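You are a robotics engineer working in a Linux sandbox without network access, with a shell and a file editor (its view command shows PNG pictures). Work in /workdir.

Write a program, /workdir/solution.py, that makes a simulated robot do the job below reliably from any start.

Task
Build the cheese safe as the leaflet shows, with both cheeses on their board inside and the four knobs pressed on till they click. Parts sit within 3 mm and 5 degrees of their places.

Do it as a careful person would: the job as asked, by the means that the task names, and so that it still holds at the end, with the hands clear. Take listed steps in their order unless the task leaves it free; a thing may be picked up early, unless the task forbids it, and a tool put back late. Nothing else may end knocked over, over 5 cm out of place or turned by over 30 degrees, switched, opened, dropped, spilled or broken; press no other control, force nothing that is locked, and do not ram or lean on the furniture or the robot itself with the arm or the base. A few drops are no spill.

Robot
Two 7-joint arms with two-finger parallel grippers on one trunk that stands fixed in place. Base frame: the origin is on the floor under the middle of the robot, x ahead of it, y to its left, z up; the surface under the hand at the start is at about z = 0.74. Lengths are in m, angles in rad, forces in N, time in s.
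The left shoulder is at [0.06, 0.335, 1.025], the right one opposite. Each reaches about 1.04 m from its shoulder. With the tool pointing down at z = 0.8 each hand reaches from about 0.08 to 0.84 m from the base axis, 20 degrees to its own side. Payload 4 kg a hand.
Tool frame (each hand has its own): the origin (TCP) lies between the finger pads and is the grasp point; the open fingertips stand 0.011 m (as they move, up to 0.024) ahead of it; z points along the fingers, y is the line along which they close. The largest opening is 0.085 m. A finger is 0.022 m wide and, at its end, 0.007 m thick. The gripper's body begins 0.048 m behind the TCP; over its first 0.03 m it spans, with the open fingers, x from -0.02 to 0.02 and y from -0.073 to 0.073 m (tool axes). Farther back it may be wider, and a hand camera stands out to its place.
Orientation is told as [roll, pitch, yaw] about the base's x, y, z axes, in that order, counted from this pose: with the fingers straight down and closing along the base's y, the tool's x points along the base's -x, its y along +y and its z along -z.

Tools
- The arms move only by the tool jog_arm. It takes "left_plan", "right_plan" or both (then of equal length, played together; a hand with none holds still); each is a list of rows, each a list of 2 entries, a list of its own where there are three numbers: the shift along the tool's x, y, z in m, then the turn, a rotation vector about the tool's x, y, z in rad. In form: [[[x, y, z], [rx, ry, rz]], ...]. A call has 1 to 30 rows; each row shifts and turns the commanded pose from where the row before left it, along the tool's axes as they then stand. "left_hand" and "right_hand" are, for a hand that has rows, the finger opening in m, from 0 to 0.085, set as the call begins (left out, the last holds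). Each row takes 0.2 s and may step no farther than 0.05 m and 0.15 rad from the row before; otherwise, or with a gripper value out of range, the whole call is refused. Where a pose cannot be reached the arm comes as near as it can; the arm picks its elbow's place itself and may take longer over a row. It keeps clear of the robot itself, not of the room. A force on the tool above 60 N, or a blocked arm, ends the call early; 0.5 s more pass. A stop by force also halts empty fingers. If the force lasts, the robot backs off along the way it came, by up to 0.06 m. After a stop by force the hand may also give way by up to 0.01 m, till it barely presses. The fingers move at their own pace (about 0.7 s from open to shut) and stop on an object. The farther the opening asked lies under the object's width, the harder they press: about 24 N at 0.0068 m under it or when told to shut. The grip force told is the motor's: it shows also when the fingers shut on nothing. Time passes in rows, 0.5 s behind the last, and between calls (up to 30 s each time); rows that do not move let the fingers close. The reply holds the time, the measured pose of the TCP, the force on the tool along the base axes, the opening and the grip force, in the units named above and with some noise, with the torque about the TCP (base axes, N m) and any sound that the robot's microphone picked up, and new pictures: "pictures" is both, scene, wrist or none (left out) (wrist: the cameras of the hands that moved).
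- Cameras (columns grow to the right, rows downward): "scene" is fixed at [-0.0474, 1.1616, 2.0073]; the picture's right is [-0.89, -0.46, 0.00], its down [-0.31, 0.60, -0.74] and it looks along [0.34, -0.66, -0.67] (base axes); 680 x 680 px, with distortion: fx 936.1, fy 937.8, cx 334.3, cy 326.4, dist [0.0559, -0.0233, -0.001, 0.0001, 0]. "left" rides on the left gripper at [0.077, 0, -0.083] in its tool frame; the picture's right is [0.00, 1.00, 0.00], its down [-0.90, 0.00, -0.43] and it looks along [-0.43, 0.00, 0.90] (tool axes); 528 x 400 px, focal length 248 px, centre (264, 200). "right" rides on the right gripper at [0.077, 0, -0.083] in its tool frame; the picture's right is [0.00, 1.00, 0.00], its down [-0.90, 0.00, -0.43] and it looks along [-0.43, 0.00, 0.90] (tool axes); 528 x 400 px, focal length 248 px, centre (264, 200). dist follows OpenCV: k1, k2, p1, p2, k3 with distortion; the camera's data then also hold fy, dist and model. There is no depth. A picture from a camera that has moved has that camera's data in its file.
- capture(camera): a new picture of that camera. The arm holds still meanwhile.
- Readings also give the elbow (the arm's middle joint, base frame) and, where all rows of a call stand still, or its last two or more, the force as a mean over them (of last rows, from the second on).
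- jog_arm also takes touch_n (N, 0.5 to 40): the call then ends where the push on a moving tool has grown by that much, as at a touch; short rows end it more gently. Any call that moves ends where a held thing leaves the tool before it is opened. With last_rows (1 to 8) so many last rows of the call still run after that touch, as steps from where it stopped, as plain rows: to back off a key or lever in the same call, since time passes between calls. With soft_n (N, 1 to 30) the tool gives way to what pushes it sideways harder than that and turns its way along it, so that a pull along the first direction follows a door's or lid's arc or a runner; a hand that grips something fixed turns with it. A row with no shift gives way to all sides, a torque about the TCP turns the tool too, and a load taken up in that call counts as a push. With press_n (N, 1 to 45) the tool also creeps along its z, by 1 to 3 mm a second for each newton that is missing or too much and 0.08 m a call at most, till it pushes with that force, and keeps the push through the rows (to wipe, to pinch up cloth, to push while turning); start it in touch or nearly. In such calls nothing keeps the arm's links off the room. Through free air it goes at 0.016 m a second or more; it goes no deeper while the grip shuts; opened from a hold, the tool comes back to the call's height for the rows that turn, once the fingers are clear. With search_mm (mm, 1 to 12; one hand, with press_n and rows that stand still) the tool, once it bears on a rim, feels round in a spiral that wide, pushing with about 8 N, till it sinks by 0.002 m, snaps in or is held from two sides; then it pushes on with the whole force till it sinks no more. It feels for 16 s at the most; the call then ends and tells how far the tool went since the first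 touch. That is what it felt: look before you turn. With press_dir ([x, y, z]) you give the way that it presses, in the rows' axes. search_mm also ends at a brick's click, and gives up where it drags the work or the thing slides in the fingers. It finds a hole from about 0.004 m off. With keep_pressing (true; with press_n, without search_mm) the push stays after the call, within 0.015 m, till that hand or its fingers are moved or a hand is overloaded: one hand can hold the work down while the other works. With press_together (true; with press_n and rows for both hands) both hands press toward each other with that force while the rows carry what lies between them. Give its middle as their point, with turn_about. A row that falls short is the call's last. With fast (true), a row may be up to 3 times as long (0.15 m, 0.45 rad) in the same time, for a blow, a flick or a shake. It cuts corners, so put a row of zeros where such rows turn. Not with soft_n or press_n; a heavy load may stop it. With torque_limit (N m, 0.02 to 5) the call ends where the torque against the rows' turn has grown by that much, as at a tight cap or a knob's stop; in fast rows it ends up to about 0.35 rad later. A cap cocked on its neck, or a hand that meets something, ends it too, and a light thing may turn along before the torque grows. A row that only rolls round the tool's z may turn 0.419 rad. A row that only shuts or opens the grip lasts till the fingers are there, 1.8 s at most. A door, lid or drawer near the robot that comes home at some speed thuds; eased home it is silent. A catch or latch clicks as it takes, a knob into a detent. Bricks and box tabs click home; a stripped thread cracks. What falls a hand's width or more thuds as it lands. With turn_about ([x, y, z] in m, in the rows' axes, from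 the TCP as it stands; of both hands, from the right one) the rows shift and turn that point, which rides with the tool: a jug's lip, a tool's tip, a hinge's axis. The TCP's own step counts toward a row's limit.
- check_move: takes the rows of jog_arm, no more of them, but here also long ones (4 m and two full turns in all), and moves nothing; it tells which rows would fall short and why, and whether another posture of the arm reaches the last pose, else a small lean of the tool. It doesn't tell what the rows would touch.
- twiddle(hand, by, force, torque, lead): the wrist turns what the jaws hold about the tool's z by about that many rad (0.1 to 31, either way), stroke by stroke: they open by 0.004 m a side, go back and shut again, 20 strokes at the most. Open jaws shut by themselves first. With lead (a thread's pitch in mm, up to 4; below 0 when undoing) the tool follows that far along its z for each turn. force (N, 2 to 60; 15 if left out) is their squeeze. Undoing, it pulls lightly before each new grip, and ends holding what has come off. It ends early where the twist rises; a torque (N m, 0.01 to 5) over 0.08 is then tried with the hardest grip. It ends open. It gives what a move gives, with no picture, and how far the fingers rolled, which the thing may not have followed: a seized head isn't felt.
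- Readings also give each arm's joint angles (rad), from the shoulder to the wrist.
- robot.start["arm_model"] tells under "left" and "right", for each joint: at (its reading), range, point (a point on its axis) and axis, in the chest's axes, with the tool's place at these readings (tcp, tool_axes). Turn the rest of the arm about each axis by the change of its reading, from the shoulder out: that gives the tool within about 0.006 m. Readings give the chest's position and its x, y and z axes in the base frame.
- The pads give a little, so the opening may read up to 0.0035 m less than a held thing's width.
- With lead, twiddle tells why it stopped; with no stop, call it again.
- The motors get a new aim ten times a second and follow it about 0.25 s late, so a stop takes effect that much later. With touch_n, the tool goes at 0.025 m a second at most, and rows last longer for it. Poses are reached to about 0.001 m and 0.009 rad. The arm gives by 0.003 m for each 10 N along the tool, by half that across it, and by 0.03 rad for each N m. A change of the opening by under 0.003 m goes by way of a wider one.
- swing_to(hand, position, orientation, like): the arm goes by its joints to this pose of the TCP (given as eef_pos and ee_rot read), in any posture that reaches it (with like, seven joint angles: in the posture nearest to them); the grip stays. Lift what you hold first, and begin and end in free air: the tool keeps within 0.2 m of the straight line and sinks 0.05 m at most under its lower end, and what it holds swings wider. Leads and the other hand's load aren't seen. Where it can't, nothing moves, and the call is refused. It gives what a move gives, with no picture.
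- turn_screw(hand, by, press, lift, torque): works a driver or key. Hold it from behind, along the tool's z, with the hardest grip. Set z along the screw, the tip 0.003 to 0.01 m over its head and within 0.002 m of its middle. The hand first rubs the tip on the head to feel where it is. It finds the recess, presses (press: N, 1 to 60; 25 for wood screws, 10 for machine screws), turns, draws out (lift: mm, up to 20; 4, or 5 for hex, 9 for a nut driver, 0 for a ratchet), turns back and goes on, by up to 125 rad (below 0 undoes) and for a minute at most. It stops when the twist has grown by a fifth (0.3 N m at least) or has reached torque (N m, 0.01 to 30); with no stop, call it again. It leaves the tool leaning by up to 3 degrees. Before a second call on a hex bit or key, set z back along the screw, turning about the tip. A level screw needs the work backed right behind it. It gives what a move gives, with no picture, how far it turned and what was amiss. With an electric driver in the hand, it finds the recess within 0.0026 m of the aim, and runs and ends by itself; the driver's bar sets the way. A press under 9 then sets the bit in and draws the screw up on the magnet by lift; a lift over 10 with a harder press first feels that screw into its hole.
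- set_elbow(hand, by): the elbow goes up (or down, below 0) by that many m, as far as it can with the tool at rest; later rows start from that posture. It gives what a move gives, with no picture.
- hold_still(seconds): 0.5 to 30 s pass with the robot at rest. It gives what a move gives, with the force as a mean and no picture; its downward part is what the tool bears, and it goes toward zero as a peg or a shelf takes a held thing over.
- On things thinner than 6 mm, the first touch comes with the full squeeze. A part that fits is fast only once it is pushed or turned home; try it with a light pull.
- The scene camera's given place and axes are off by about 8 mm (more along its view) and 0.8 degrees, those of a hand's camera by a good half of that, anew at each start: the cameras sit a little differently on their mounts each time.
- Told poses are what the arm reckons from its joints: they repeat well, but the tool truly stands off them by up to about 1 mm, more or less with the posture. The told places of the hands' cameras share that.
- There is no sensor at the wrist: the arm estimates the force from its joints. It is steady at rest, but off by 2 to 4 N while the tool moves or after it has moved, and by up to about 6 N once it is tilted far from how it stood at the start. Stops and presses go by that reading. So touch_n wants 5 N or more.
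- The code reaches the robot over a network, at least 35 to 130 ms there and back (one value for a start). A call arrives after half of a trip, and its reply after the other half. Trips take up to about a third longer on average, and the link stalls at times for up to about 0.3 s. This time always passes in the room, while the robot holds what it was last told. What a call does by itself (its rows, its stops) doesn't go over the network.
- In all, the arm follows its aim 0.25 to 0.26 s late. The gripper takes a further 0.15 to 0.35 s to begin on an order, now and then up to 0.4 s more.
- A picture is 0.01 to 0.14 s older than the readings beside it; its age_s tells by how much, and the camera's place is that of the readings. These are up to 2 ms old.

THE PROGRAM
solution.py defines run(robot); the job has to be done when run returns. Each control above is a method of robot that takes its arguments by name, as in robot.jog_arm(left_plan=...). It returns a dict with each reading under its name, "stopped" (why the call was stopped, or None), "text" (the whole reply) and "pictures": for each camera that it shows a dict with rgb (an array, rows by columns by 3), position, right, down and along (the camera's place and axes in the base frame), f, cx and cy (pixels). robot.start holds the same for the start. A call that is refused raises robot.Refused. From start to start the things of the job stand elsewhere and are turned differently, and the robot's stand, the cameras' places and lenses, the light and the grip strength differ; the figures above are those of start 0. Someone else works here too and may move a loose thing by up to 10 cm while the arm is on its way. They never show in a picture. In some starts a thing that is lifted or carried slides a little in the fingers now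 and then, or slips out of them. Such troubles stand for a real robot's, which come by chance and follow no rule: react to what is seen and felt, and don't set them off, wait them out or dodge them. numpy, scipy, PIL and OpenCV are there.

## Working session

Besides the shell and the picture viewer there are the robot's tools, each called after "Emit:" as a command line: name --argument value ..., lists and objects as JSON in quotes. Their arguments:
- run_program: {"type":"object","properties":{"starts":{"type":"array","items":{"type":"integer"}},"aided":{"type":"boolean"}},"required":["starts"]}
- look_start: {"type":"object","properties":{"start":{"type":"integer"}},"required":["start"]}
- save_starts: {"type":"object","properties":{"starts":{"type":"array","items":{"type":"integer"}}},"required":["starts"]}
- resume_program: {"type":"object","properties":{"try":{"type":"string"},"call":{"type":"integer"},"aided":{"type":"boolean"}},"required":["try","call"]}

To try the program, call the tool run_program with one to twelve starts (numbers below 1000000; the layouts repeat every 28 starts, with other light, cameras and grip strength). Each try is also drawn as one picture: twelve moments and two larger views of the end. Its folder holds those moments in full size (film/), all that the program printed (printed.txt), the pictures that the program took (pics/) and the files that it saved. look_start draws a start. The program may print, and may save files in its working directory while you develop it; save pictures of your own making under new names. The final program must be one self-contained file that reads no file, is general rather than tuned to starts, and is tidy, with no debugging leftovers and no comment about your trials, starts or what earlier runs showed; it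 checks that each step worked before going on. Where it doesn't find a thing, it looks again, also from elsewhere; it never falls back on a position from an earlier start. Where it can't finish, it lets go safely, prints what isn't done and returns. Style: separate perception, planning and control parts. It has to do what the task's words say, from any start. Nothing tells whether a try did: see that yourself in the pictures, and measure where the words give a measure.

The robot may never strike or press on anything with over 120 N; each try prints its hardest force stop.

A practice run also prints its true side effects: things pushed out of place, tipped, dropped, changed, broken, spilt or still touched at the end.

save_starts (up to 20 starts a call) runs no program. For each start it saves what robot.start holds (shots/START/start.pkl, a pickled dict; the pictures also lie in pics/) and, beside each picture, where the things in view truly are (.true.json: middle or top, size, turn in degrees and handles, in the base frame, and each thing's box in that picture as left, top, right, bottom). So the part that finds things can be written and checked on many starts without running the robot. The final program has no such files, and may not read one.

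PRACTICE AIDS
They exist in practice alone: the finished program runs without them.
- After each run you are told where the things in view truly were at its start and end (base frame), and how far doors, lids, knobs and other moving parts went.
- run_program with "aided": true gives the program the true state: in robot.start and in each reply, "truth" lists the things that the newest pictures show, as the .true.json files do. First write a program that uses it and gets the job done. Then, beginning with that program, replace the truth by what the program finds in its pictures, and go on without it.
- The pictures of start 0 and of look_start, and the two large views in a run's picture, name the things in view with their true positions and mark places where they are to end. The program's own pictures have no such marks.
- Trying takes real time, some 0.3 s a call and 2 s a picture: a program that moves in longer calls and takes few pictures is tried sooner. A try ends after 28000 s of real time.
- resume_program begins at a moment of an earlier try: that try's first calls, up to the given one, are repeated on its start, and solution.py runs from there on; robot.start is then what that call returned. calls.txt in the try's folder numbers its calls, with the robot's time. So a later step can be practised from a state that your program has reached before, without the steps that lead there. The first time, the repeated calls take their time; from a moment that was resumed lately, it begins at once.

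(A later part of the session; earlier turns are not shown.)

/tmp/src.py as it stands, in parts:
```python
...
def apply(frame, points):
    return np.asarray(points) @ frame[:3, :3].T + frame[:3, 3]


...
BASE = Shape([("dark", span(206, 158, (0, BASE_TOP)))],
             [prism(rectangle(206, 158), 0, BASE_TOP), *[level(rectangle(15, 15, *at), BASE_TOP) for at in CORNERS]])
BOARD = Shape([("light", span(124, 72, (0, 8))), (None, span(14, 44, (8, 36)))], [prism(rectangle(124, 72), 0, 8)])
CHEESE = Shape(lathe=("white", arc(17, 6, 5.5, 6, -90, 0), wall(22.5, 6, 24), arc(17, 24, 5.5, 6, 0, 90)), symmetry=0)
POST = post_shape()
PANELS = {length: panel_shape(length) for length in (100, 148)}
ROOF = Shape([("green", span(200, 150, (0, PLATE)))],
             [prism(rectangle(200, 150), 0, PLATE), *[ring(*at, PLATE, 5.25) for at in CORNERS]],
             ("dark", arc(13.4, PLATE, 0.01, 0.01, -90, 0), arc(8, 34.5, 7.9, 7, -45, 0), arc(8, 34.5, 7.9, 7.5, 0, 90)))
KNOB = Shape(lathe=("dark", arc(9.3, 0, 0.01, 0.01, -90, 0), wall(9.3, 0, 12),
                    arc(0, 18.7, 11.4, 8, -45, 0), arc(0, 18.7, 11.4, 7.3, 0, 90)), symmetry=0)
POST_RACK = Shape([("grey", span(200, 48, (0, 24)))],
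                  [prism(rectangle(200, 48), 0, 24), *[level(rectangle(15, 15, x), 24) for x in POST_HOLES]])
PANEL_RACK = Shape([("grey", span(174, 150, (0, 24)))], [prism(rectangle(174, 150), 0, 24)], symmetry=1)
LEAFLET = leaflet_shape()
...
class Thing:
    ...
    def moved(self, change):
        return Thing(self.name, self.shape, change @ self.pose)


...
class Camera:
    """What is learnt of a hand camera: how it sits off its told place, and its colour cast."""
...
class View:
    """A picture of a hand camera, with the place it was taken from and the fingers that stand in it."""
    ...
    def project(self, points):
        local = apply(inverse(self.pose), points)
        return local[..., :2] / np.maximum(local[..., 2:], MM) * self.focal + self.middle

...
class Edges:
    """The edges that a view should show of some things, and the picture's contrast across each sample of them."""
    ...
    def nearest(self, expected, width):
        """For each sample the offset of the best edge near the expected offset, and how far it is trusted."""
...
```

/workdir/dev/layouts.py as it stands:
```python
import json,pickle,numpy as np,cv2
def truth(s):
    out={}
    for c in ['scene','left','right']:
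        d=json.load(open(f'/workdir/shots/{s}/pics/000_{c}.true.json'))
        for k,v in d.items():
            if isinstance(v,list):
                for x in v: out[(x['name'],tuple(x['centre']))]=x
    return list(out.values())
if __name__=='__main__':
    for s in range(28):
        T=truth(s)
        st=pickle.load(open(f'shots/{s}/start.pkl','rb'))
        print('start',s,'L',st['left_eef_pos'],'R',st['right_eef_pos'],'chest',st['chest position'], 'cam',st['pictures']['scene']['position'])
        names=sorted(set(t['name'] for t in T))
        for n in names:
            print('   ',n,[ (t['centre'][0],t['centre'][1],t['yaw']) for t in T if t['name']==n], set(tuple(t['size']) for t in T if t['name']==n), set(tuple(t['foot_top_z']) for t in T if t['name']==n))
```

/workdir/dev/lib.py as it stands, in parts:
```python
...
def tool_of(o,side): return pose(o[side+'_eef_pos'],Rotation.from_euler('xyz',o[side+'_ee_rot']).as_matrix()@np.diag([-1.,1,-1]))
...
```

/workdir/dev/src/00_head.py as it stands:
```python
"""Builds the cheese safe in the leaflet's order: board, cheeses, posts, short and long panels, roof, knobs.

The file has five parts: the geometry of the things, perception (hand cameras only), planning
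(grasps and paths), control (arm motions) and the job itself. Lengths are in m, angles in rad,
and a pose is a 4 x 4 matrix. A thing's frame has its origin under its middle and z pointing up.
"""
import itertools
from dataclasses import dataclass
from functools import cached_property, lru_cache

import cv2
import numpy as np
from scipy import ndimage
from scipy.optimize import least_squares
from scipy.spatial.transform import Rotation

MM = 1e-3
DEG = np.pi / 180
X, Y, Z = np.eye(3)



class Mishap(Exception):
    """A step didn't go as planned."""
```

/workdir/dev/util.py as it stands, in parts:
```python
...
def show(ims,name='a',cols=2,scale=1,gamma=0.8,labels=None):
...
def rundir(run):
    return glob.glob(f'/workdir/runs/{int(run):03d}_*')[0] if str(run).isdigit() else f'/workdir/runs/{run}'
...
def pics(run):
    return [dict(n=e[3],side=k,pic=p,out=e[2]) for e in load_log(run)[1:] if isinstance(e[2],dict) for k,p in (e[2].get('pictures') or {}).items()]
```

```bash
cd /workdir; sed -n '19,200p' runs/012_start39/notes.txt | cut -c1-230; tail -22 runs/012_start0/notes.txt | cut -c1-200
```

```text
PLAN board left pitch 0 cost 0.01
19 swi r t118 r0 p[0.3595, -0.5599, 1.0799] F[1.3, -0.9, 0.9] w0.0851 g0.0 q3 0.02   
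20 jog l t125 r30 p[0.3989, -0.2424, 1.0084] F[1.1, -0.6, 2.2] w0.0683 g0.1 q3 -0.60 _hand=0.068  ["left joints allow a turn about the tool's z of: [3.142, -3.142]"]
21 jog l t126 r6 p[0.3982, -0.2423, 0.8249] F[-0.2, 0.3, 1.9] w0.0683 g0.1 q3 -0.61 _hand=0.068 wrist  ["left joints allow a turn about the tool's z of: [3.316, -3.142]"]
     fit board+0 0.22/82 d[ 3.2 11.6  0.2] r[ 0.  0. 17.]
22 jog l t128 r5 p[0.3973, -0.2414, 0.9913] F[1.1, -0.1, 1.3] w0.0683 g0.1 q3 -0.59   ["left joints allow a turn about the tool's z of: [3.142, -3.142]"]
23 jog l t129 r1 p[0.3976, -0.2418, 0.9912] F[1.2, 0.3, 1.1] w0.0683 g0.1 q3 -0.59 wrist  ["left joints allow a turn about the tool's z of: [3.142, -3.142]"]
     fit board+0 0.87/74 d[-1.2 -1.8 -1.1] r[-0. -0.  3.]
MISHAP the board has been moved
PLAN board right pitch 0 cost 0.01
24 swi l t134 r0 p[0.3595, 0.5598, 1.0799] F[2.9, -0.1, 0.0] w0.0683 g0.0 q3 0.00   
25 jog r t139 r18 p[0.3997, -0.3138, 0.8241] F[-0.6, 0.1, 1.2] w0.0375 g0.1 q3 -0.28 _hand=0.038 wrist  ["right joints allow a turn about the tool's z of: [4.712, -3.84]"]
     fit board+0 0.71/84 d[ 0.5  0.7 -0.3] r[-0. -0.  4.]
26 jog r t140 r1 p[0.3994, -0.3132, 0.8051] F[0.0, -0.7, 0.6] w0.0375 g0.0 q3 -0.26   ["right joints allow a turn about the tool's z of: [4.712, -3.84]"]
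27 jog r t141 r2 p[0.3992, -0.3134, 0.7802] F[0.1, -1.3, 1.8] w0.0375 g0.1 q3 -0.22 uch_n=10 wrist  ["right joints allow a turn about the tool's z of: [4.712, -3.84]"]
     fit board+0 0.62/78 d[ 0.3 -0.1  0.3] r[ 1. -1. -0.]
28 jog r t144 r6 p[0.3992, -0.3135, 0.7804] F[0.4, -1.1, 1.8] w0.012 g26.1 q3 -0.22 _hand=0  ["right joints allow a turn about the tool's z of: [4.712, -3.84]"]
29 jog r t145 r4 p[0.3996, -0.3135, 0.8054] F[0.6, 0.0, 0.2] w0.012 g25.8 q3 -0.26   ["right joints allow a turn about the tool's z of: [4.712, -3.84]"]
30 jog r t148 r13 p[0.4748, -0.0456, 0.8296] F[0.8, -1.4, 1.0] w0.012 g25.4 q3 -0.56 wrist  ["right joints allow a turn about the tool's z of: [4.887, -2.967]"]
     fit board+0 0.94/81 d[ 0.8  0.1 -0.8] r[-1. -1.  1.]
     fit base+0 0.85/133 d[ 0.1  0.2 -0.1] r[ 1. -0. -0.]
31 jog r t150 r4 p[0.4755, -0.0459, 0.8162] F[0.2, -1.0, 1.0] w0.012 g25.6 q3 -0.56 wrist  ["right joints allow a turn about the tool's z of: [4.887, -2.967]"]
     fit board+0 0.93/81 d[-0.4 -0.2 -0.1] r[1. 2. 1.]
     fit base+0 0.89/123 d[-0.1  0.1 -0. ] r[ 1. -0.  0.]
32 jog r t151 r2 p[0.4752, -0.0448, 0.8173] F[0.3, -0.8, 0.7] w0.012 g26.1 q3 -0.56   ["right joints allow a turn about the tool's z of: [4.887, -2.967]"]
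33 jog r t152 r2 p[0.4754, -0.0457, 0.8169] F[0.6, 0.1, 0.4] w0.012 g25.7 q3 -0.55   ["right joints allow a turn about the tool's z of: [4.887, -2.967]"]
34 jog r t153 r2 p[0.4764, -0.0454, 0.817] F[0.1, -1.4, -0.4] w0.012 g25.7 q3 -0.56   ["right joints allow a turn about the tool's z of: [4.887, -2.967]"]
35 jog r t154 r3 p[0.4763, -0.0451, 0.8093] F[0.5, -0.8, 1.3] w0.012 g25.1 q3 -0.55 uch_n=8 stopped in row 2 (right hand): the force on the tool changed by as much as was asked; the commanded pose now lies on the row's line, as fa
INSERT board off [0.7 0.2 0.3]
36 jog r t156 r5 p[0.4763, -0.0451, 0.8094] F[0.7, -0.2, 0.9] w0.0381 g0.0 q3 -0.55 _hand=0.038  ["right joints allow a turn about the tool's z of: [4.887, -2.967]"]
37 jog r t158 r4 p[0.4763, -0.0446, 0.8647] F[-0.1, 0.5, -0.2] w0.0381 g0.0 q3 -0.59 wrist  ["right joints allow a turn about the tool's z of: [4.887, -2.967]"]
     fit base+1 0.83/238 d[-0.1  0.3 -0.1] r[-0.  3. -0.]
     fit board+0 0.81/86 d[0.2 0.1 0.2] r[-0. -1.  3.]
PLAN cheese right pitch 0 cost 0.00
38 jog r t160 r4 p[0.4762, -0.0448, 0.9912] F[1.5, -1.4, 1.3] w0.0381 g0.0 q3 -0.65   ["right joints allow a turn about the tool's z of: [4.887, -2.793]"]
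39 swi r t162 r0 p[0.5105, -0.2107, 0.9908] F[1.4, -0.3, 2.0] w0.0381 g0.1 q3 -0.02   
40 jog r t164 r6 p[0.5103, -0.2102, 0.816] F[-0.1, -0.7, 0.7] w0.0672 g0.1 q3 -0.02 _hand=0.067 wrist  ["right joints allow a turn about the tool's z of: [4.014, -4.014]"]
     fit cheese+0 0.55/75 d[-0.8  0.3 -3.3] r[-0.  0. -0.]
41 jog r t165 r1 p[0.5093, -0.2094, 0.7945] F[-0.1, -1.2, 1.1] w0.0672 g0.0 q3 -0.02   ["right joints allow a turn about the tool's z of: [4.014, -4.014]"]
42 jog r t167 r2 p[0.5101, -0.2099, 0.7674] F[1.3, -0.5, 0.9] w0.0672 g0.0 q3 -0.02 uch_n=10 wrist  ["right joints allow a turn about the tool's z of: [4.014, -4.014]"]
     fit cheese+0 0.63/77 d[-1. -0. -3.] r[-0.  0. -0.]
43 jog r t169 r4 p[0.5101, -0.2098, 0.7675] F[1.2, -0.8, 1.2] w0.0445 g2.0 q3 -0.02 _hand=0.043  ["right joints allow a turn about the tool's z of: [4.014, -4.014]"]
44 jog r t171 r4 p[0.5101, -0.2099, 0.7678] F[0.8, -1.1, 1.0] w0.0445 g4.4 q3 -0.02 _hand=0.0425 stopped in row 4 (right hand): the held thing left the tool; the commanded pose is now the measured one ["right joints allow a turn a
45 jog r t173 r4 p[0.5098, -0.2101, 0.7928] F[0.9, -1.2, -0.6] w0.0445 g3.8 q3 -0.02   ["right joints allow a turn about the tool's z of: [4.014, -4.014]"]
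46 jog r t175 r9 p[0.5094, -0.0449, 0.8219] F[0.5, -1.8, 0.6] w0.0445 g3.6 q3 0.07 wrist  ["right joints allow a turn about the tool's z of: [3.142, -4.363]"]
     fit cheese+0 0.73/59 d[-1.4 -0.5  0.9] r[  1. -49.  -0.]
     fit base+1 0.83/177 d[ 0.4 -0.5  0.1] r[-2.  1.  0.]
     fit board+0 0.84/59 d[-0.1  0.1 -0. ] r[3. 4. 0.]
47 jog r t176 r4 p[0.5105, -0.0464, 0.811] F[-0.6, -0.7, 0.1] w0.0445 g3.1 q3 0.09 wrist  ["right joints allow a turn about the tool's z of: [3.316, -4.363]"]
     fit cheese+0 0.82/52 d[ 0.8  0.2 -0.2] r[ -2. -24.  -0.]
     fit base+1 0.85/171 d[ 0.1 -0.1  0.1] r[-1.  0.  0.]
     fit board+0 0.92/48 d[-0.1  0.1 -0.1] r[-1.  2. -1.]
48 jog r t178 r2 p[0.5105, -0.0446, 0.8117] F[-0.2, -1.3, 0.3] w0.0445 g3.6 q3 0.10   ["right joints allow a turn about the tool's z of: [3.316, -4.538]"]
49 jog r t179 r2 p[0.5103, -0.046, 0.8118] F[0.1, -1.0, 0.2] w0.0445 g3.2 q3 0.10   ["right joints allow a turn about the tool's z of: [3.316, -4.538]"]
50 jog r t180 r2 p[0.509, -0.045, 0.8106] F[0.7, -0.4, 0.2] w0.0445 g3.8 q3 0.10   ["right joints allow a turn about the tool's z of: [3.316, -4.538]"]
51 jog r t181 r2 p[0.5099, -0.0446, 0.809] F[0.7, -0.6, 0.6] w0.0445 g3.2 q3 0.10   ["right joints allow a turn about the tool's z of: [3.316, -4.538]"]
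INSERT cheese off [-0.   0.8  0.6]
52 jog r t183 r5 p[0.5099, -0.0446, 0.809] F[1.0, -0.9, 1.0] w0.0675 g0.1 q3 0.10 _hand=0.067  ["right joints allow a turn about the tool's z of: [3.316, -4.538]"]
53 jog r t184 r4 p[0.5097, -0.0449, 0.8662] F[0.6, -0.7, -0.5] w0.0675 g0.1 q3 0.10 wrist  ["right joints allow a turn about the tool's z of: [3.316, -4.363]"]
     fit base+2 0.72/287 d[-0.4 -0.2 -0.2] r[-1. -0.  1.]
     fit cheese+0 0.54/68 d[ 0.5  1.2 -1.4] r[-2.  3.  0.]
PLAN cheese right pitch 0 cost 0.00
54 jog r t189 r19 p[0.4563, -0.4121, 0.8145] F[1.1, -1.1, 1.3] w0.0675 g0.1 q3 0.18 _hand=0.067 wrist  ["right joints allow a turn about the tool's z of: [4.014, -4.189]"]
     fit cheese+0 0.54/79 d[-0.9  1.5 -3.6] r[-0.  0.  0.]
55 jog r t189 r1 p[0.455, -0.4105, 0.7929] F[0.6, -0.8, 1.1] w0.0675 g0.0 q3 0.17   ["right joints allow a turn about the tool's z of: [4.014, -4.189]"]
56 jog r t191 r2 p[0.4551, -0.4109, 0.7668] F[1.0, -1.4, 1.0] w0.0675 g0.0 q3 0.15 uch_n=10 wrist  ["right joints allow a turn about the tool's z of: [4.014, -4.189]"]
     fit cheese+0 0.66/88 d[-0.5 -0.2 -3.1] r[0. 0. 0.]
57 jog r t193 r4 p[0.4552, -0.4109, 0.767] F[1.0, -1.4, 1.0] w0.0445 g0.7 q3 0.15 _hand=0.043  ["right joints allow a turn about the tool's z of: [4.014, -4.189]"]
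58 jog r t196 r4 p[0.4557, -0.4106, 0.7664] F[0.2, -1.0, 0.6] w0.044 g2.9 q3 0.15 _hand=0.0425 stopped in row 4 (right hand): the held thing left the tool; the commanded pose is now the measured one ["right joints allow a turn abo
59 jog r t198 r4 p[0.4557, -0.4106, 0.7665] F[0.3, -0.9, 0.8] w0.044 g5.5 q3 0.15 _hand=0.042  ["right joints allow a turn about the tool's z of: [4.014, -4.189]"]
60 jog r t199 r4 p[0.4555, -0.4101, 0.7914] F[0.2, -0.2, -0.1] w0.0412 g0.1 q3 0.16   ["right joints allow a turn about the tool's z of: [4.014, -4.189]"]
61 jog r t200 r16 p[0.4561, -0.4105, 0.7935] F[-0.1, -0.8, 1.0] w0.0451 g0.0 q3 0.16 wrist stopped in row 1 (right hand): the held thing left the tool; the commanded pose is now the measured one ["right joints allow a turn about t
MISHAP the arm was stopped on its way: stopped in row 1 (right hand): the held thing left the tool; the commanded pose is now the measured one
48 jog r t168 r1 p[0.8448, -0.4989, 0.7976] F[-1.7, 0.3, -0.1] w0.0676 g0.0 q3 0.01   ["right joints allow a turn about the tool's z of: [3.142, -3.142]"]
49 jog r t170 r2 p[0.8445, -0.4992, 0.7705] F[-1.9, -0.6, -0.7] w0.0676 g0.1 q3 0.02 uch_n=10 wrist  ["right joints allow a turn about the tool's z of: [3.142, -3.142]"]
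     fit cheese+0 0.58/72 d[-2.8  2.2 -2.8] r[0. 0. 0.]
MISHAP the cheese has been moved
PLAN cheese right pitch 15 cost 0.20
50 jog r t172 r5 p[0.8412, -0.497, 0.8141] F[-2.1, -0.6, 0.3] w0.0676 g0.0 q3 0.02 _hand=0.067 wrist  ["right joints allow a turn about the tool's z of: [2.967, -3.142]"]
     fit cheese+0 0.39/61 d[ 1.8 -1.7  0.4] r[-0. -0.  0.]
51 jog r t173 r5 p[0.841, -0.497, 0.9896] F[-1.4, 0.1, -0.5] w0.0676 g0.0 q3 0.01   ["right joints allow a turn about the tool's z of: [2.967, -3.142]"]
52 jog r t174 r1 p[0.8418, -0.4971, 0.9901] F[-0.8, -0.1, -0.1] w0.0676 g0.0 q3 0.01 wrist  ["right joints allow a turn about the tool's z of: [2.967, -3.142]"]
     fit cheese+0 0.58/34 d[4.  5.1 0.1] r[ 0. -0. -0.]
     fit cheese+0 0.57/34 d[4.  2.1 0.1] r[ 0. -0. -0.]
MISHAP the cheese has been moved
PLAN cheese right pitch 15 cost 0.21
53 jog r t176 r8 p[0.8438, -0.4939, 0.8159] F[-0.9, 0.1, -0.3] w0.0676 g0.0 q3 0.02 _hand=0.067 wrist  ["right joints allow a turn about the tool's z of: [3.142, -3.142]"]
     fit cheese+0 0.23/67 d[-9.4 -0.5  0. ] r[ 0.  0. -0.]
54 jog r t178 r5 p[0.8433, -0.4931, 0.9907] F[-1.1, -0.4, 0.1] w0.0676 g0.1 q3 0.02   ["right joints allow a turn about the tool's z of: [2.967, -3.142]"]
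55 jog r t179 r1 p[0.8434, -0.4932, 0.9904] F[-1.0, -0.7, 0.0] w0.0676 g0.1 q3 0.02 wrist  ["right joints allow a turn about the tool's z of: [2.967, -3.142]"]
     fit cheese+0 0.64/36 d[-1.8  2.5 -0. ] r[-0. -0.  0.]
     fit cheese+0 0.65/36 d[-4.8  2.5 -0. ] r[-0. -0.  0.]
     fit cheese+0 0.64/36 d[-1.8 -0.5 -0. ] r[-0. -0.  0.]
     fit cheese+0 0.65/36 d[-4.8 -0.5 -0. ] r[-0. -0.  0.]
MISHAP the cheese has been moved
```

```bash
cd /workdir/dev; cat >> lib.py <<'E'
SHAPES={'base':BASE,'post':POST,'short panel':PANELS[100],'long panel':PANELS[148],'board':BOARD,'cheese':CHEESE,'roof':ROOF,'knob':KNOB,'post rack':POST_RACK,'panel rack':PANEL_RACK,'leaflet':LEAFLET}
_C={}
def run_data(run):
    if run not in _C: _C[run]=({s['n']:s for s in pics(run)},pickle.load(open(rundir(run)+'/fits.pkl','rb')))
    return _C[run]
def unpack(L): return [Thing(n,SHAPES[n],p.copy()) for n,p in L]
def view_at(run,n):
    P,F=run_data(run);s=P[n];cam=Camera();cam.balance=np.ones(3,np.float32)
    c=[f for f in F if f['n'] in P and P[f['n']]['side']==s['side']]
    if c: cam.mount=min(c,key=lambda f:abs(f['n']-n))['mount']
    return View(s['pic'],cam,tool_of(s['out'],s['side']),s['out'][s['side']+'_width'])
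def fits_at(run,n): return [f for f in run_data(run)[1] if f['n']==n]
def overlay(run,n,scale=2,at=None,half=(132,100),dots=True,gamma=.7,only=None):
    v=view_at(run,n);im=cv2.resize((255*(v.rgb/255)**gamma).astype(np.uint8),None,fx=scale,fy=scale,interpolation=cv2.INTER_CUBIC)
    for i,f in enumerate(fits_at(run,n) if dots else []):
        if only is not None and i not in only: continue
        e=Edges(v,[t.moved(f['change']) for t in unpack(f['things'])],unpack(f['others']),3)
        if not len(e.points): continue
        _,tr=e.nearest(np.zeros(len(e.points)),0.8)
        for u,t in zip(v.project(e.points),tr): cv2.circle(im,tuple(np.round(((u+.5)*scale-.5)*16).astype(int).tolist()),14,(0,255,255) if t>.4 else (255,0,255),-1,cv2.LINE_AA,4)
    if at is not None:
        c=np.clip(np.array(at,int),half,v.size-half);im=im[(c[1]-half[1])*scale:(c[1]+half[1])*scale,(c[0]-half[0])*scale:(c[0]+half[0])*scale]
    return im
E
cat > x.py <<'E'
from lib import *
r='012_start33'
show([overlay(r,n,4,(264,y),(80,70)) for n,y in((35,250),(37,160),(42,160),(51,160))]+[overlay(r,71,4,(264,260),(80,70)),overlay(r,71,4,(264,260),(80,70),dots=False)],cols=3,gamma=1)
E
python x.py
```

```text
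(no output)
```

View /workdir/dev/a.png

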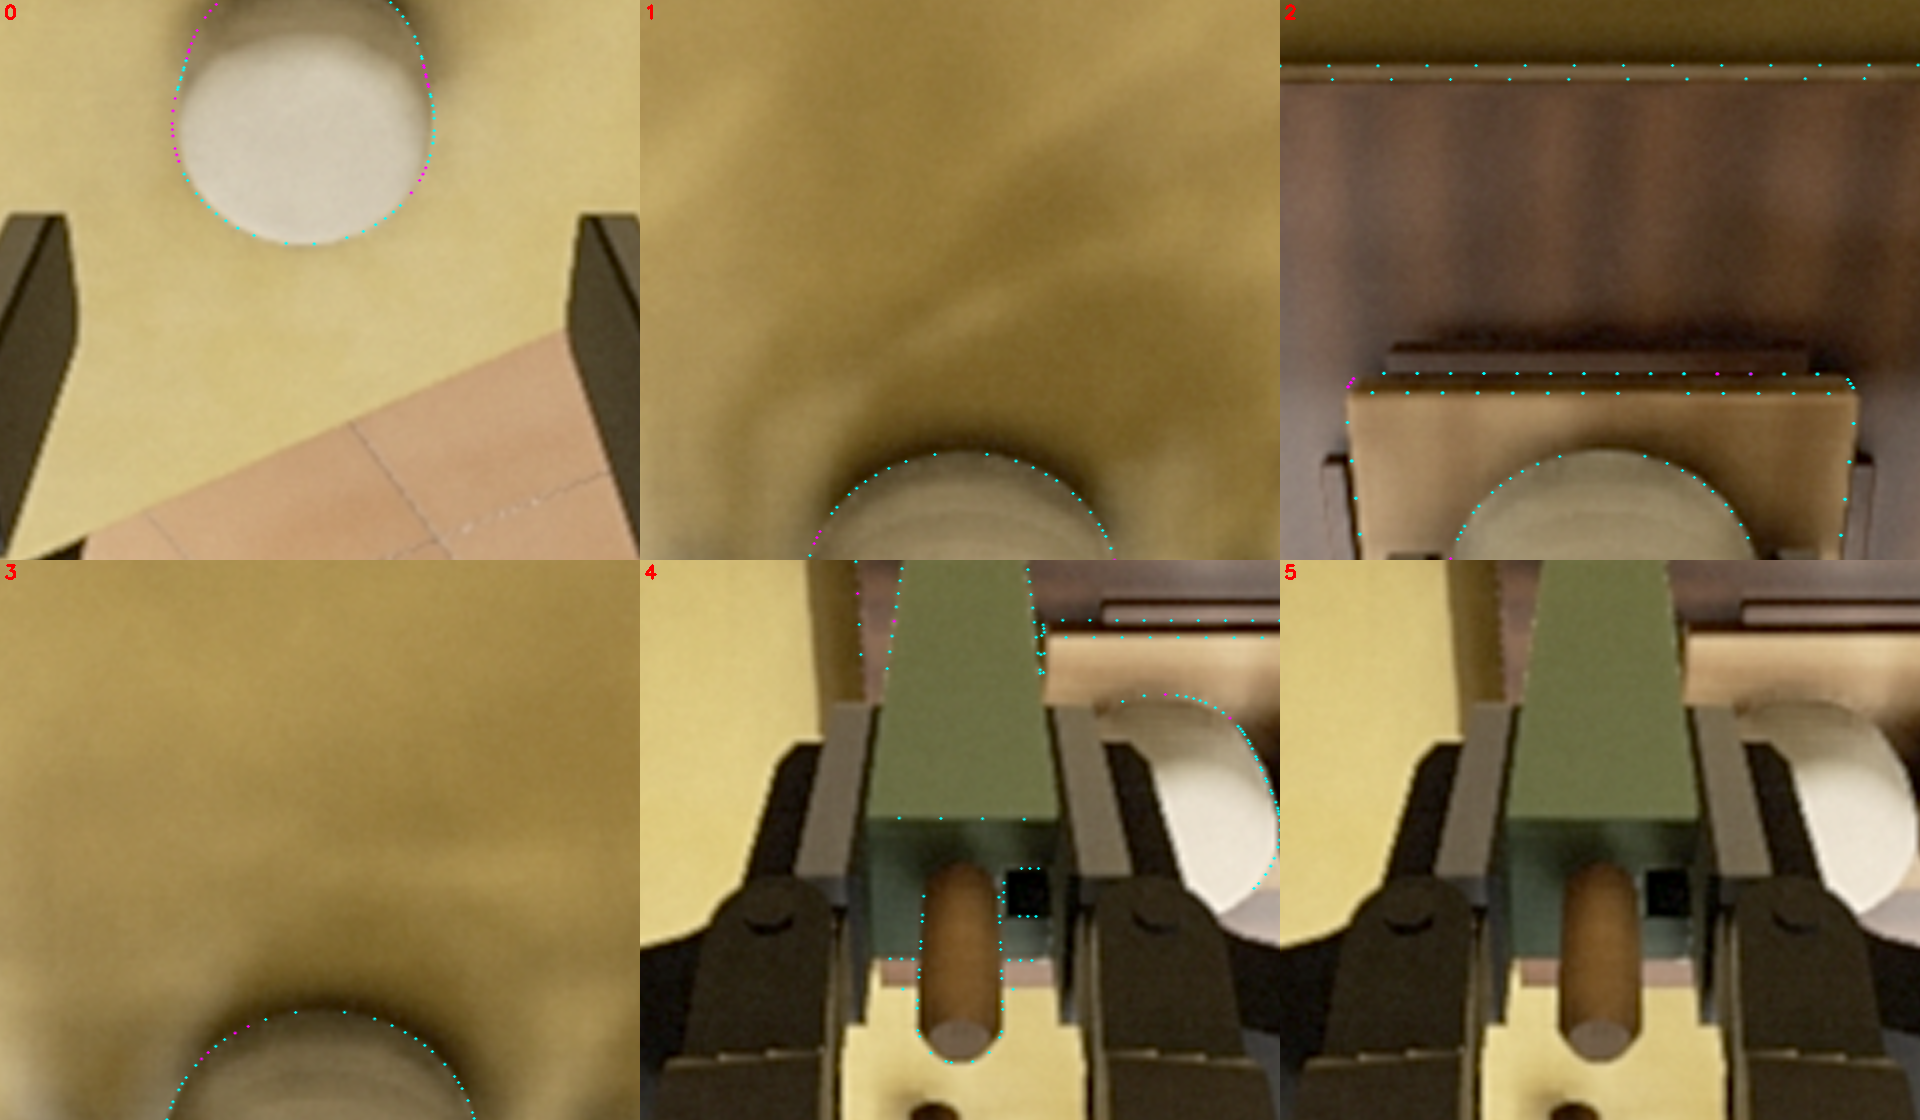

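```bash
cd /workdir/dev; cat > x.py <<'E'
from lib import *
r='012_start33'
show([overlay(r,n,7,(264,150),(60,50),dots=d,gamma=.55) for n in (70,71) for d in (1,0)],cols=2,gamma=1)
E
python x.py; cat m4.py | head -60
```

```text
import pickle,sys
from fitdev import *
exec(open('src/00_head.py').read()+open('src/10_geometry.py').read())
K=pickle.load(open('cal0.pkl','rb'));CAL={'left':K['cL'],'right':K['cR']}
S5=shots('005_start0');S7=shots('007_start0')
def fitshape(items,build,x0,free,ks=(5,3,2,2),name='a'):
    """items: (shot, posefn(x)) ; build(x)->Shape"""
    x=dict(x0)
    def E(x,it,keep=None):
        sh=build(x);T=it[1](x);eye=apply(inverse(T),campose(it[0]['pic'],CAL[it[0]['side']])[0])
        e=sh.edges
        vis=~blocked(sh.boxes,e[:,:3],eye,-0.3*MM)
        if sh.profile is not None:
            r,z,out,up=sh.profile.T
            cosine=(r*out+up*(z-eye[2]))/(out*np.hypot(*eye[:2])+1e-12);sp=np.arccos(np.clip(cosine,-1,1))
            ang=np.arctan2(eye[1],eye[0])+np.r_[sp,-sp];r,z,out,up=np.tile(sh.profile,(2,1)).T
            P=np.c_[r*np.cos(ang),r*np.sin(ang),z];D=unit(np.cross(np.c_[out*np.cos(ang),out*np.sin(ang),up],eye-P))
            rim=lathe_outline(sh.profile,eye)
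            v=(np.linalg.norm(P[:,None]-rim[None,:,:3],axis=2).min(1)<1e-7)&~blocked(sh.boxes[:sh.square],P,eye,-0.3*MM)
            e=np.vstack([e,np.c_[P,D]]);vis=np.r_[vis,v]
        return np.c_[apply(T,e[:,:3]),e[:,3:]@T[:3,:3].T],vis
    for k in ks:
        M=[]
        for it in items:
            e,vis=E(x,it);m,n,ok=measure(it[0]['pic'],CAL[it[0]['side']],e,k,None);M.append((m,n,ok&vis))
        def res(p):
            xx=dict(x);xx.update(zip(free,p));o=[]
            for it,(m,n,ok) in zip(items,M):
                o.append(((proj(it[0]['pic'],CAL[it[0]['side']],E(xx,it)[0][:,:3])[0]-m)*n).sum(1)[ok])
            return np.r_[np.concatenate(o),(p-np.array([x0[f] for f in free]))*100]
        r=least_squares(res,[x[f] for f in free],loss='cauchy',f_scale=k/5,x_scale=1e-3,diff_step=None,max_nfev=12);x.update(zip(free,r.x))
    print({f:round(float(x[f])*1e3,2) for f in free},'med',round(float(np.median(abs(r.fun))),2),len(r.fun))
    ims=[]
    for it in items:
        e,vis=E(x,it);uv=proj(it[0]['pic'],CAL[it[0]['side']],e[vis,:3])[0];c=np.clip(uv.mean(0).astype(int),[60,60],[468,340])
        ims.append(overlay(it[0]['pic'],CAL[it[0]['side']],e[vis],3,(c[0]-60,c[1]-60,c[0]+60,c[1]+60)))
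    return x,ims
def cnt(a,b,n): return seg(a,b,n)
def lp(poly,z,n): return np.vstack([seg((*poly[i],z),(*poly[(i+1)%len(poly)],z),n) for i in range(len(poly))])
def pr(poly,a,b,n,m): return np.vstack([lp(poly,a,n),lp(poly,b,n)]+[seg((*c,a),(*c,b),m) for c in poly])
def wl(r,a,b,n): return np.array([(r,z,1,0) for z in np.linspace(a,b,n+2)[1:-1]])
def post(x):
    h=x['w']/2;g=x['g']/2;d=h-x['d'];a=x['ten'];b=x['top']
    poly=[(-h,-h),(h,-h),(h,-g),(d,-g),(d,g),(h,g),(h,h),(g,h),(g,d),(-g,d),(-g,h),(-h,h)]
    ed=[lp(poly,b,3),lp(rectangle(2*h,2*h),a,3)]+[seg((*c,a),(*c,b),12) for c in poly if max(abs(c[0]),abs(c[1]))==h]+[pr(rectangle(x['t'],x['t']),0,a,4,4)]
    prof=np.vstack([wl(x['r'],b,x['H']-x['tip'],8),arc(x['r']-x['tw'],x['H']-x['tip'],x['tw'],x['tip'],0,90)])
    return Shape([(0,span(2*h,2*h,(a,b))),(0,span(x['t'],x['t'],(0,a)))],ed,prof,[(0,span(.007,.007,(b,x['H'])))])
if __name__=='__main__':
    A=[]
    x0=dict(w=.022,g=.0075,d=.006,ten=.016,top=.106,t=.013,r=.004,H=.127,tip=.003,tw=.002,z=.748)
    it=[];fr=['w','g','d','ten','top','r','H','tip','tw']
    for j,(px,py) in enumerate([(.4935,.170),(.490,.120),(.4867,.070),(.4835,.0203)]):
        x0.update({f'x{j}':px,f'y{j}':py,f'a{j}':-94*DEG});fr+=[f'x{j}',f'y{j}',f'a{j}']
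    f=lambda j:(lambda x:upright(x[f'x{j}'],x[f'y{j}'],x['z'],x[f'a{j}']))
    it=[(S5[33],f(1)),(S5[34],f(1)),(S5[34],f(0)),(S5[33],f(2)),(S5[36],f(0)),(S5[35],f(3)),(S7[1],f(3)),(S7[2],f(3))]
    x,ims=fitshape(it,post,x0,fr);A+=[ims[1],ims[6],ims[7]]
    # held post seen from the side
    for i,(p,yaw) in {6:((0.4995,0.0195,0.8995),-94),8:((0.4995,0.02,0.9),86),10:((0.4998,0.0,0.87),86)}.items():
        x1=dict(x);x1.update(px=p[0],py=p[1],pz=p[2],a=yaw*DEG,rx=0.,ry=0.)
        xx,ims=fitshape([(S7[i],lambda x:pose((x['px'],x['py'],x['pz']),turn((x['rx'],x['ry'],0))@turn(x['a']*Z)))],post,x1,['px','pz','ry','ten','top','t','H','g','w','r'])
```

View /workdir/dev/a.png

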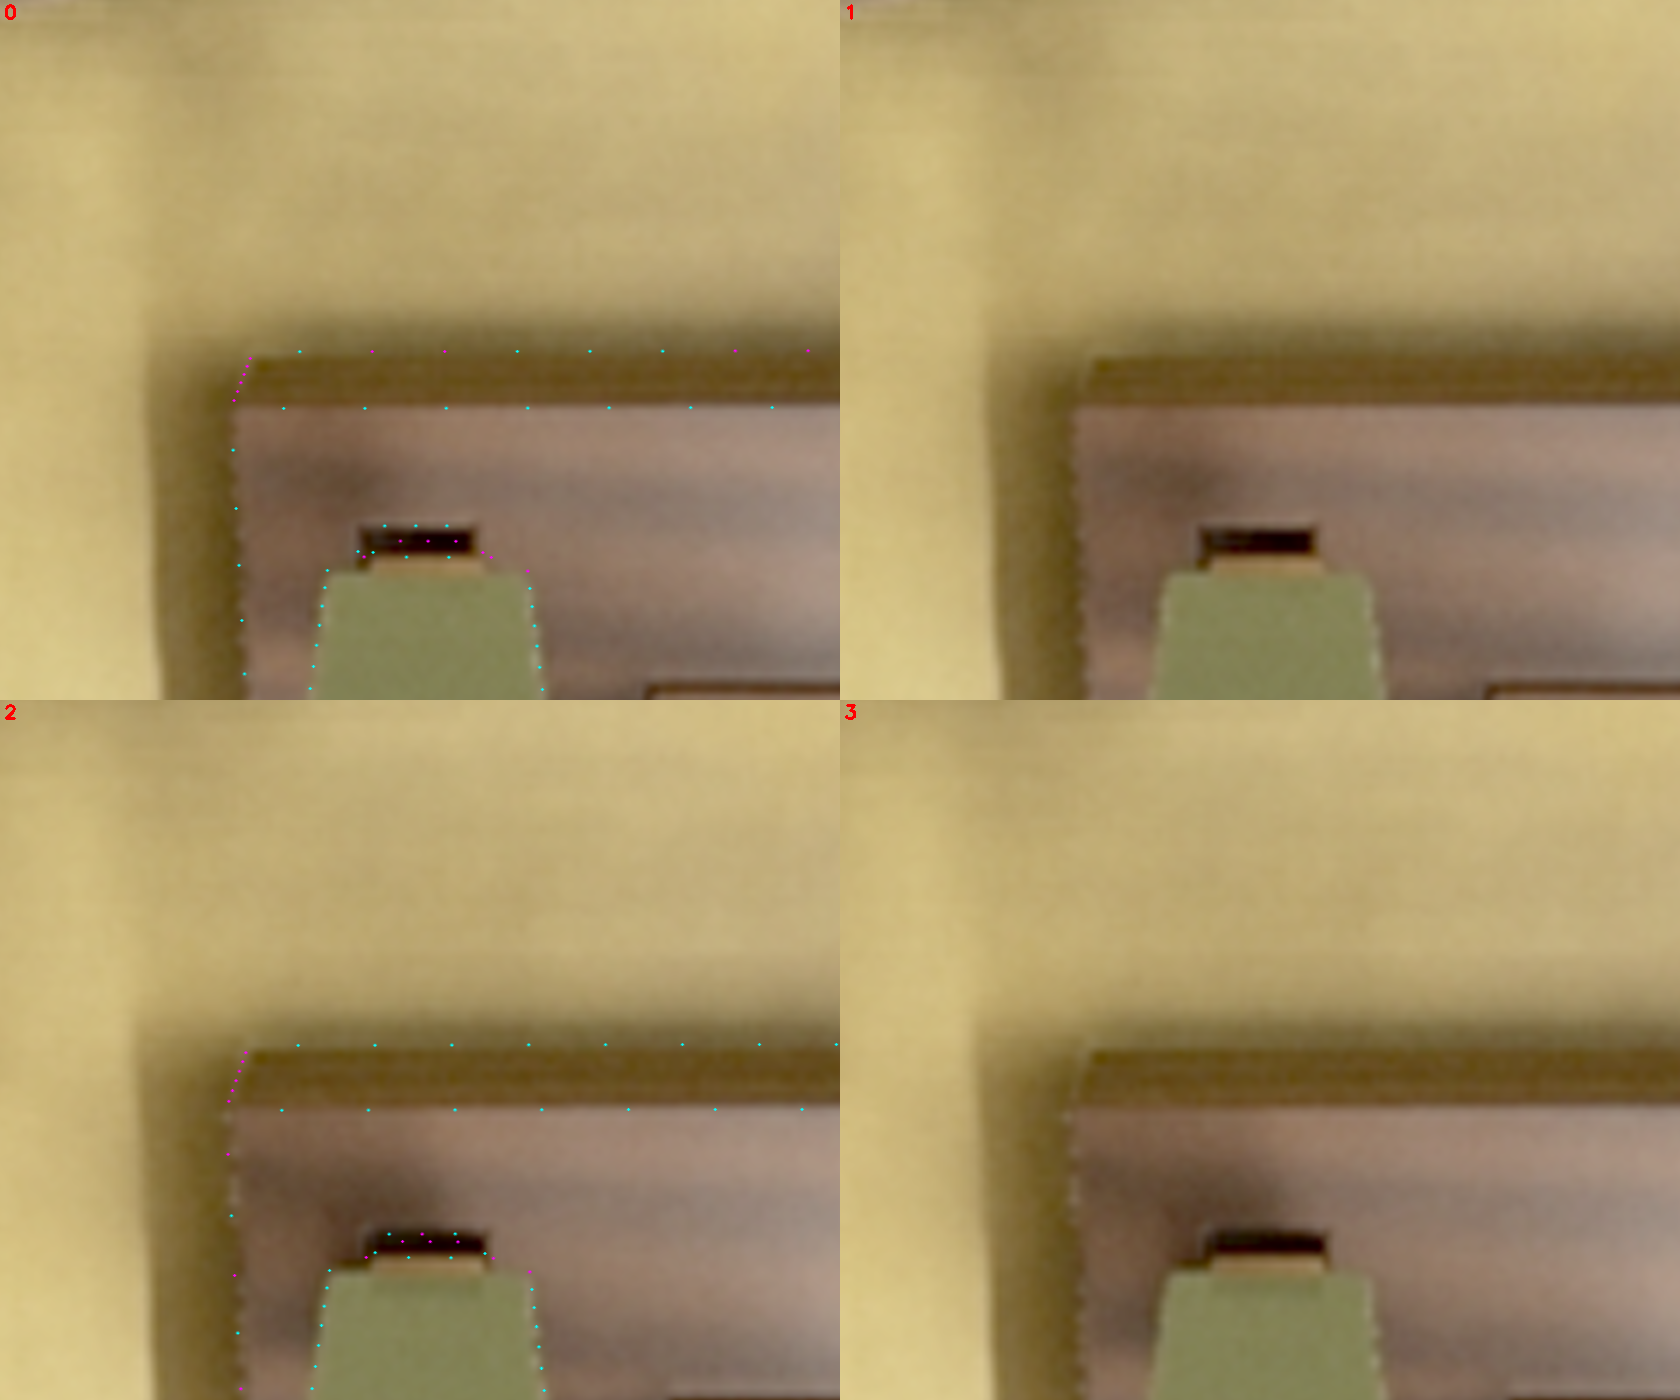

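```bash
cd /workdir/dev; cat > x.py <<'E'
from lib import *
ims=[]
for r in ['012_start0','012_start29','012_start33','012_start39']:
    P,F=run_data(r);seen=set()
    for f in F:
        if f['things'][0][0]=='cheese' and f['n'] not in seen and len(f['others'])>3 and f['slack'][0]>.003:
            seen.add(f['n']);v=view_at(r,f['n']);c=apply(f['things'][0][1],(0,0,.015))
            if np.linalg.norm(c-v.eye)<.2 and len(seen)<6: ims.append(overlay(r,f['n'],3,v.project(c),(62,62),dots=False,gamma=.9))
show(ims[:15],cols=5,gamma=1)
E
python x.py
```

```text
(no output)
```

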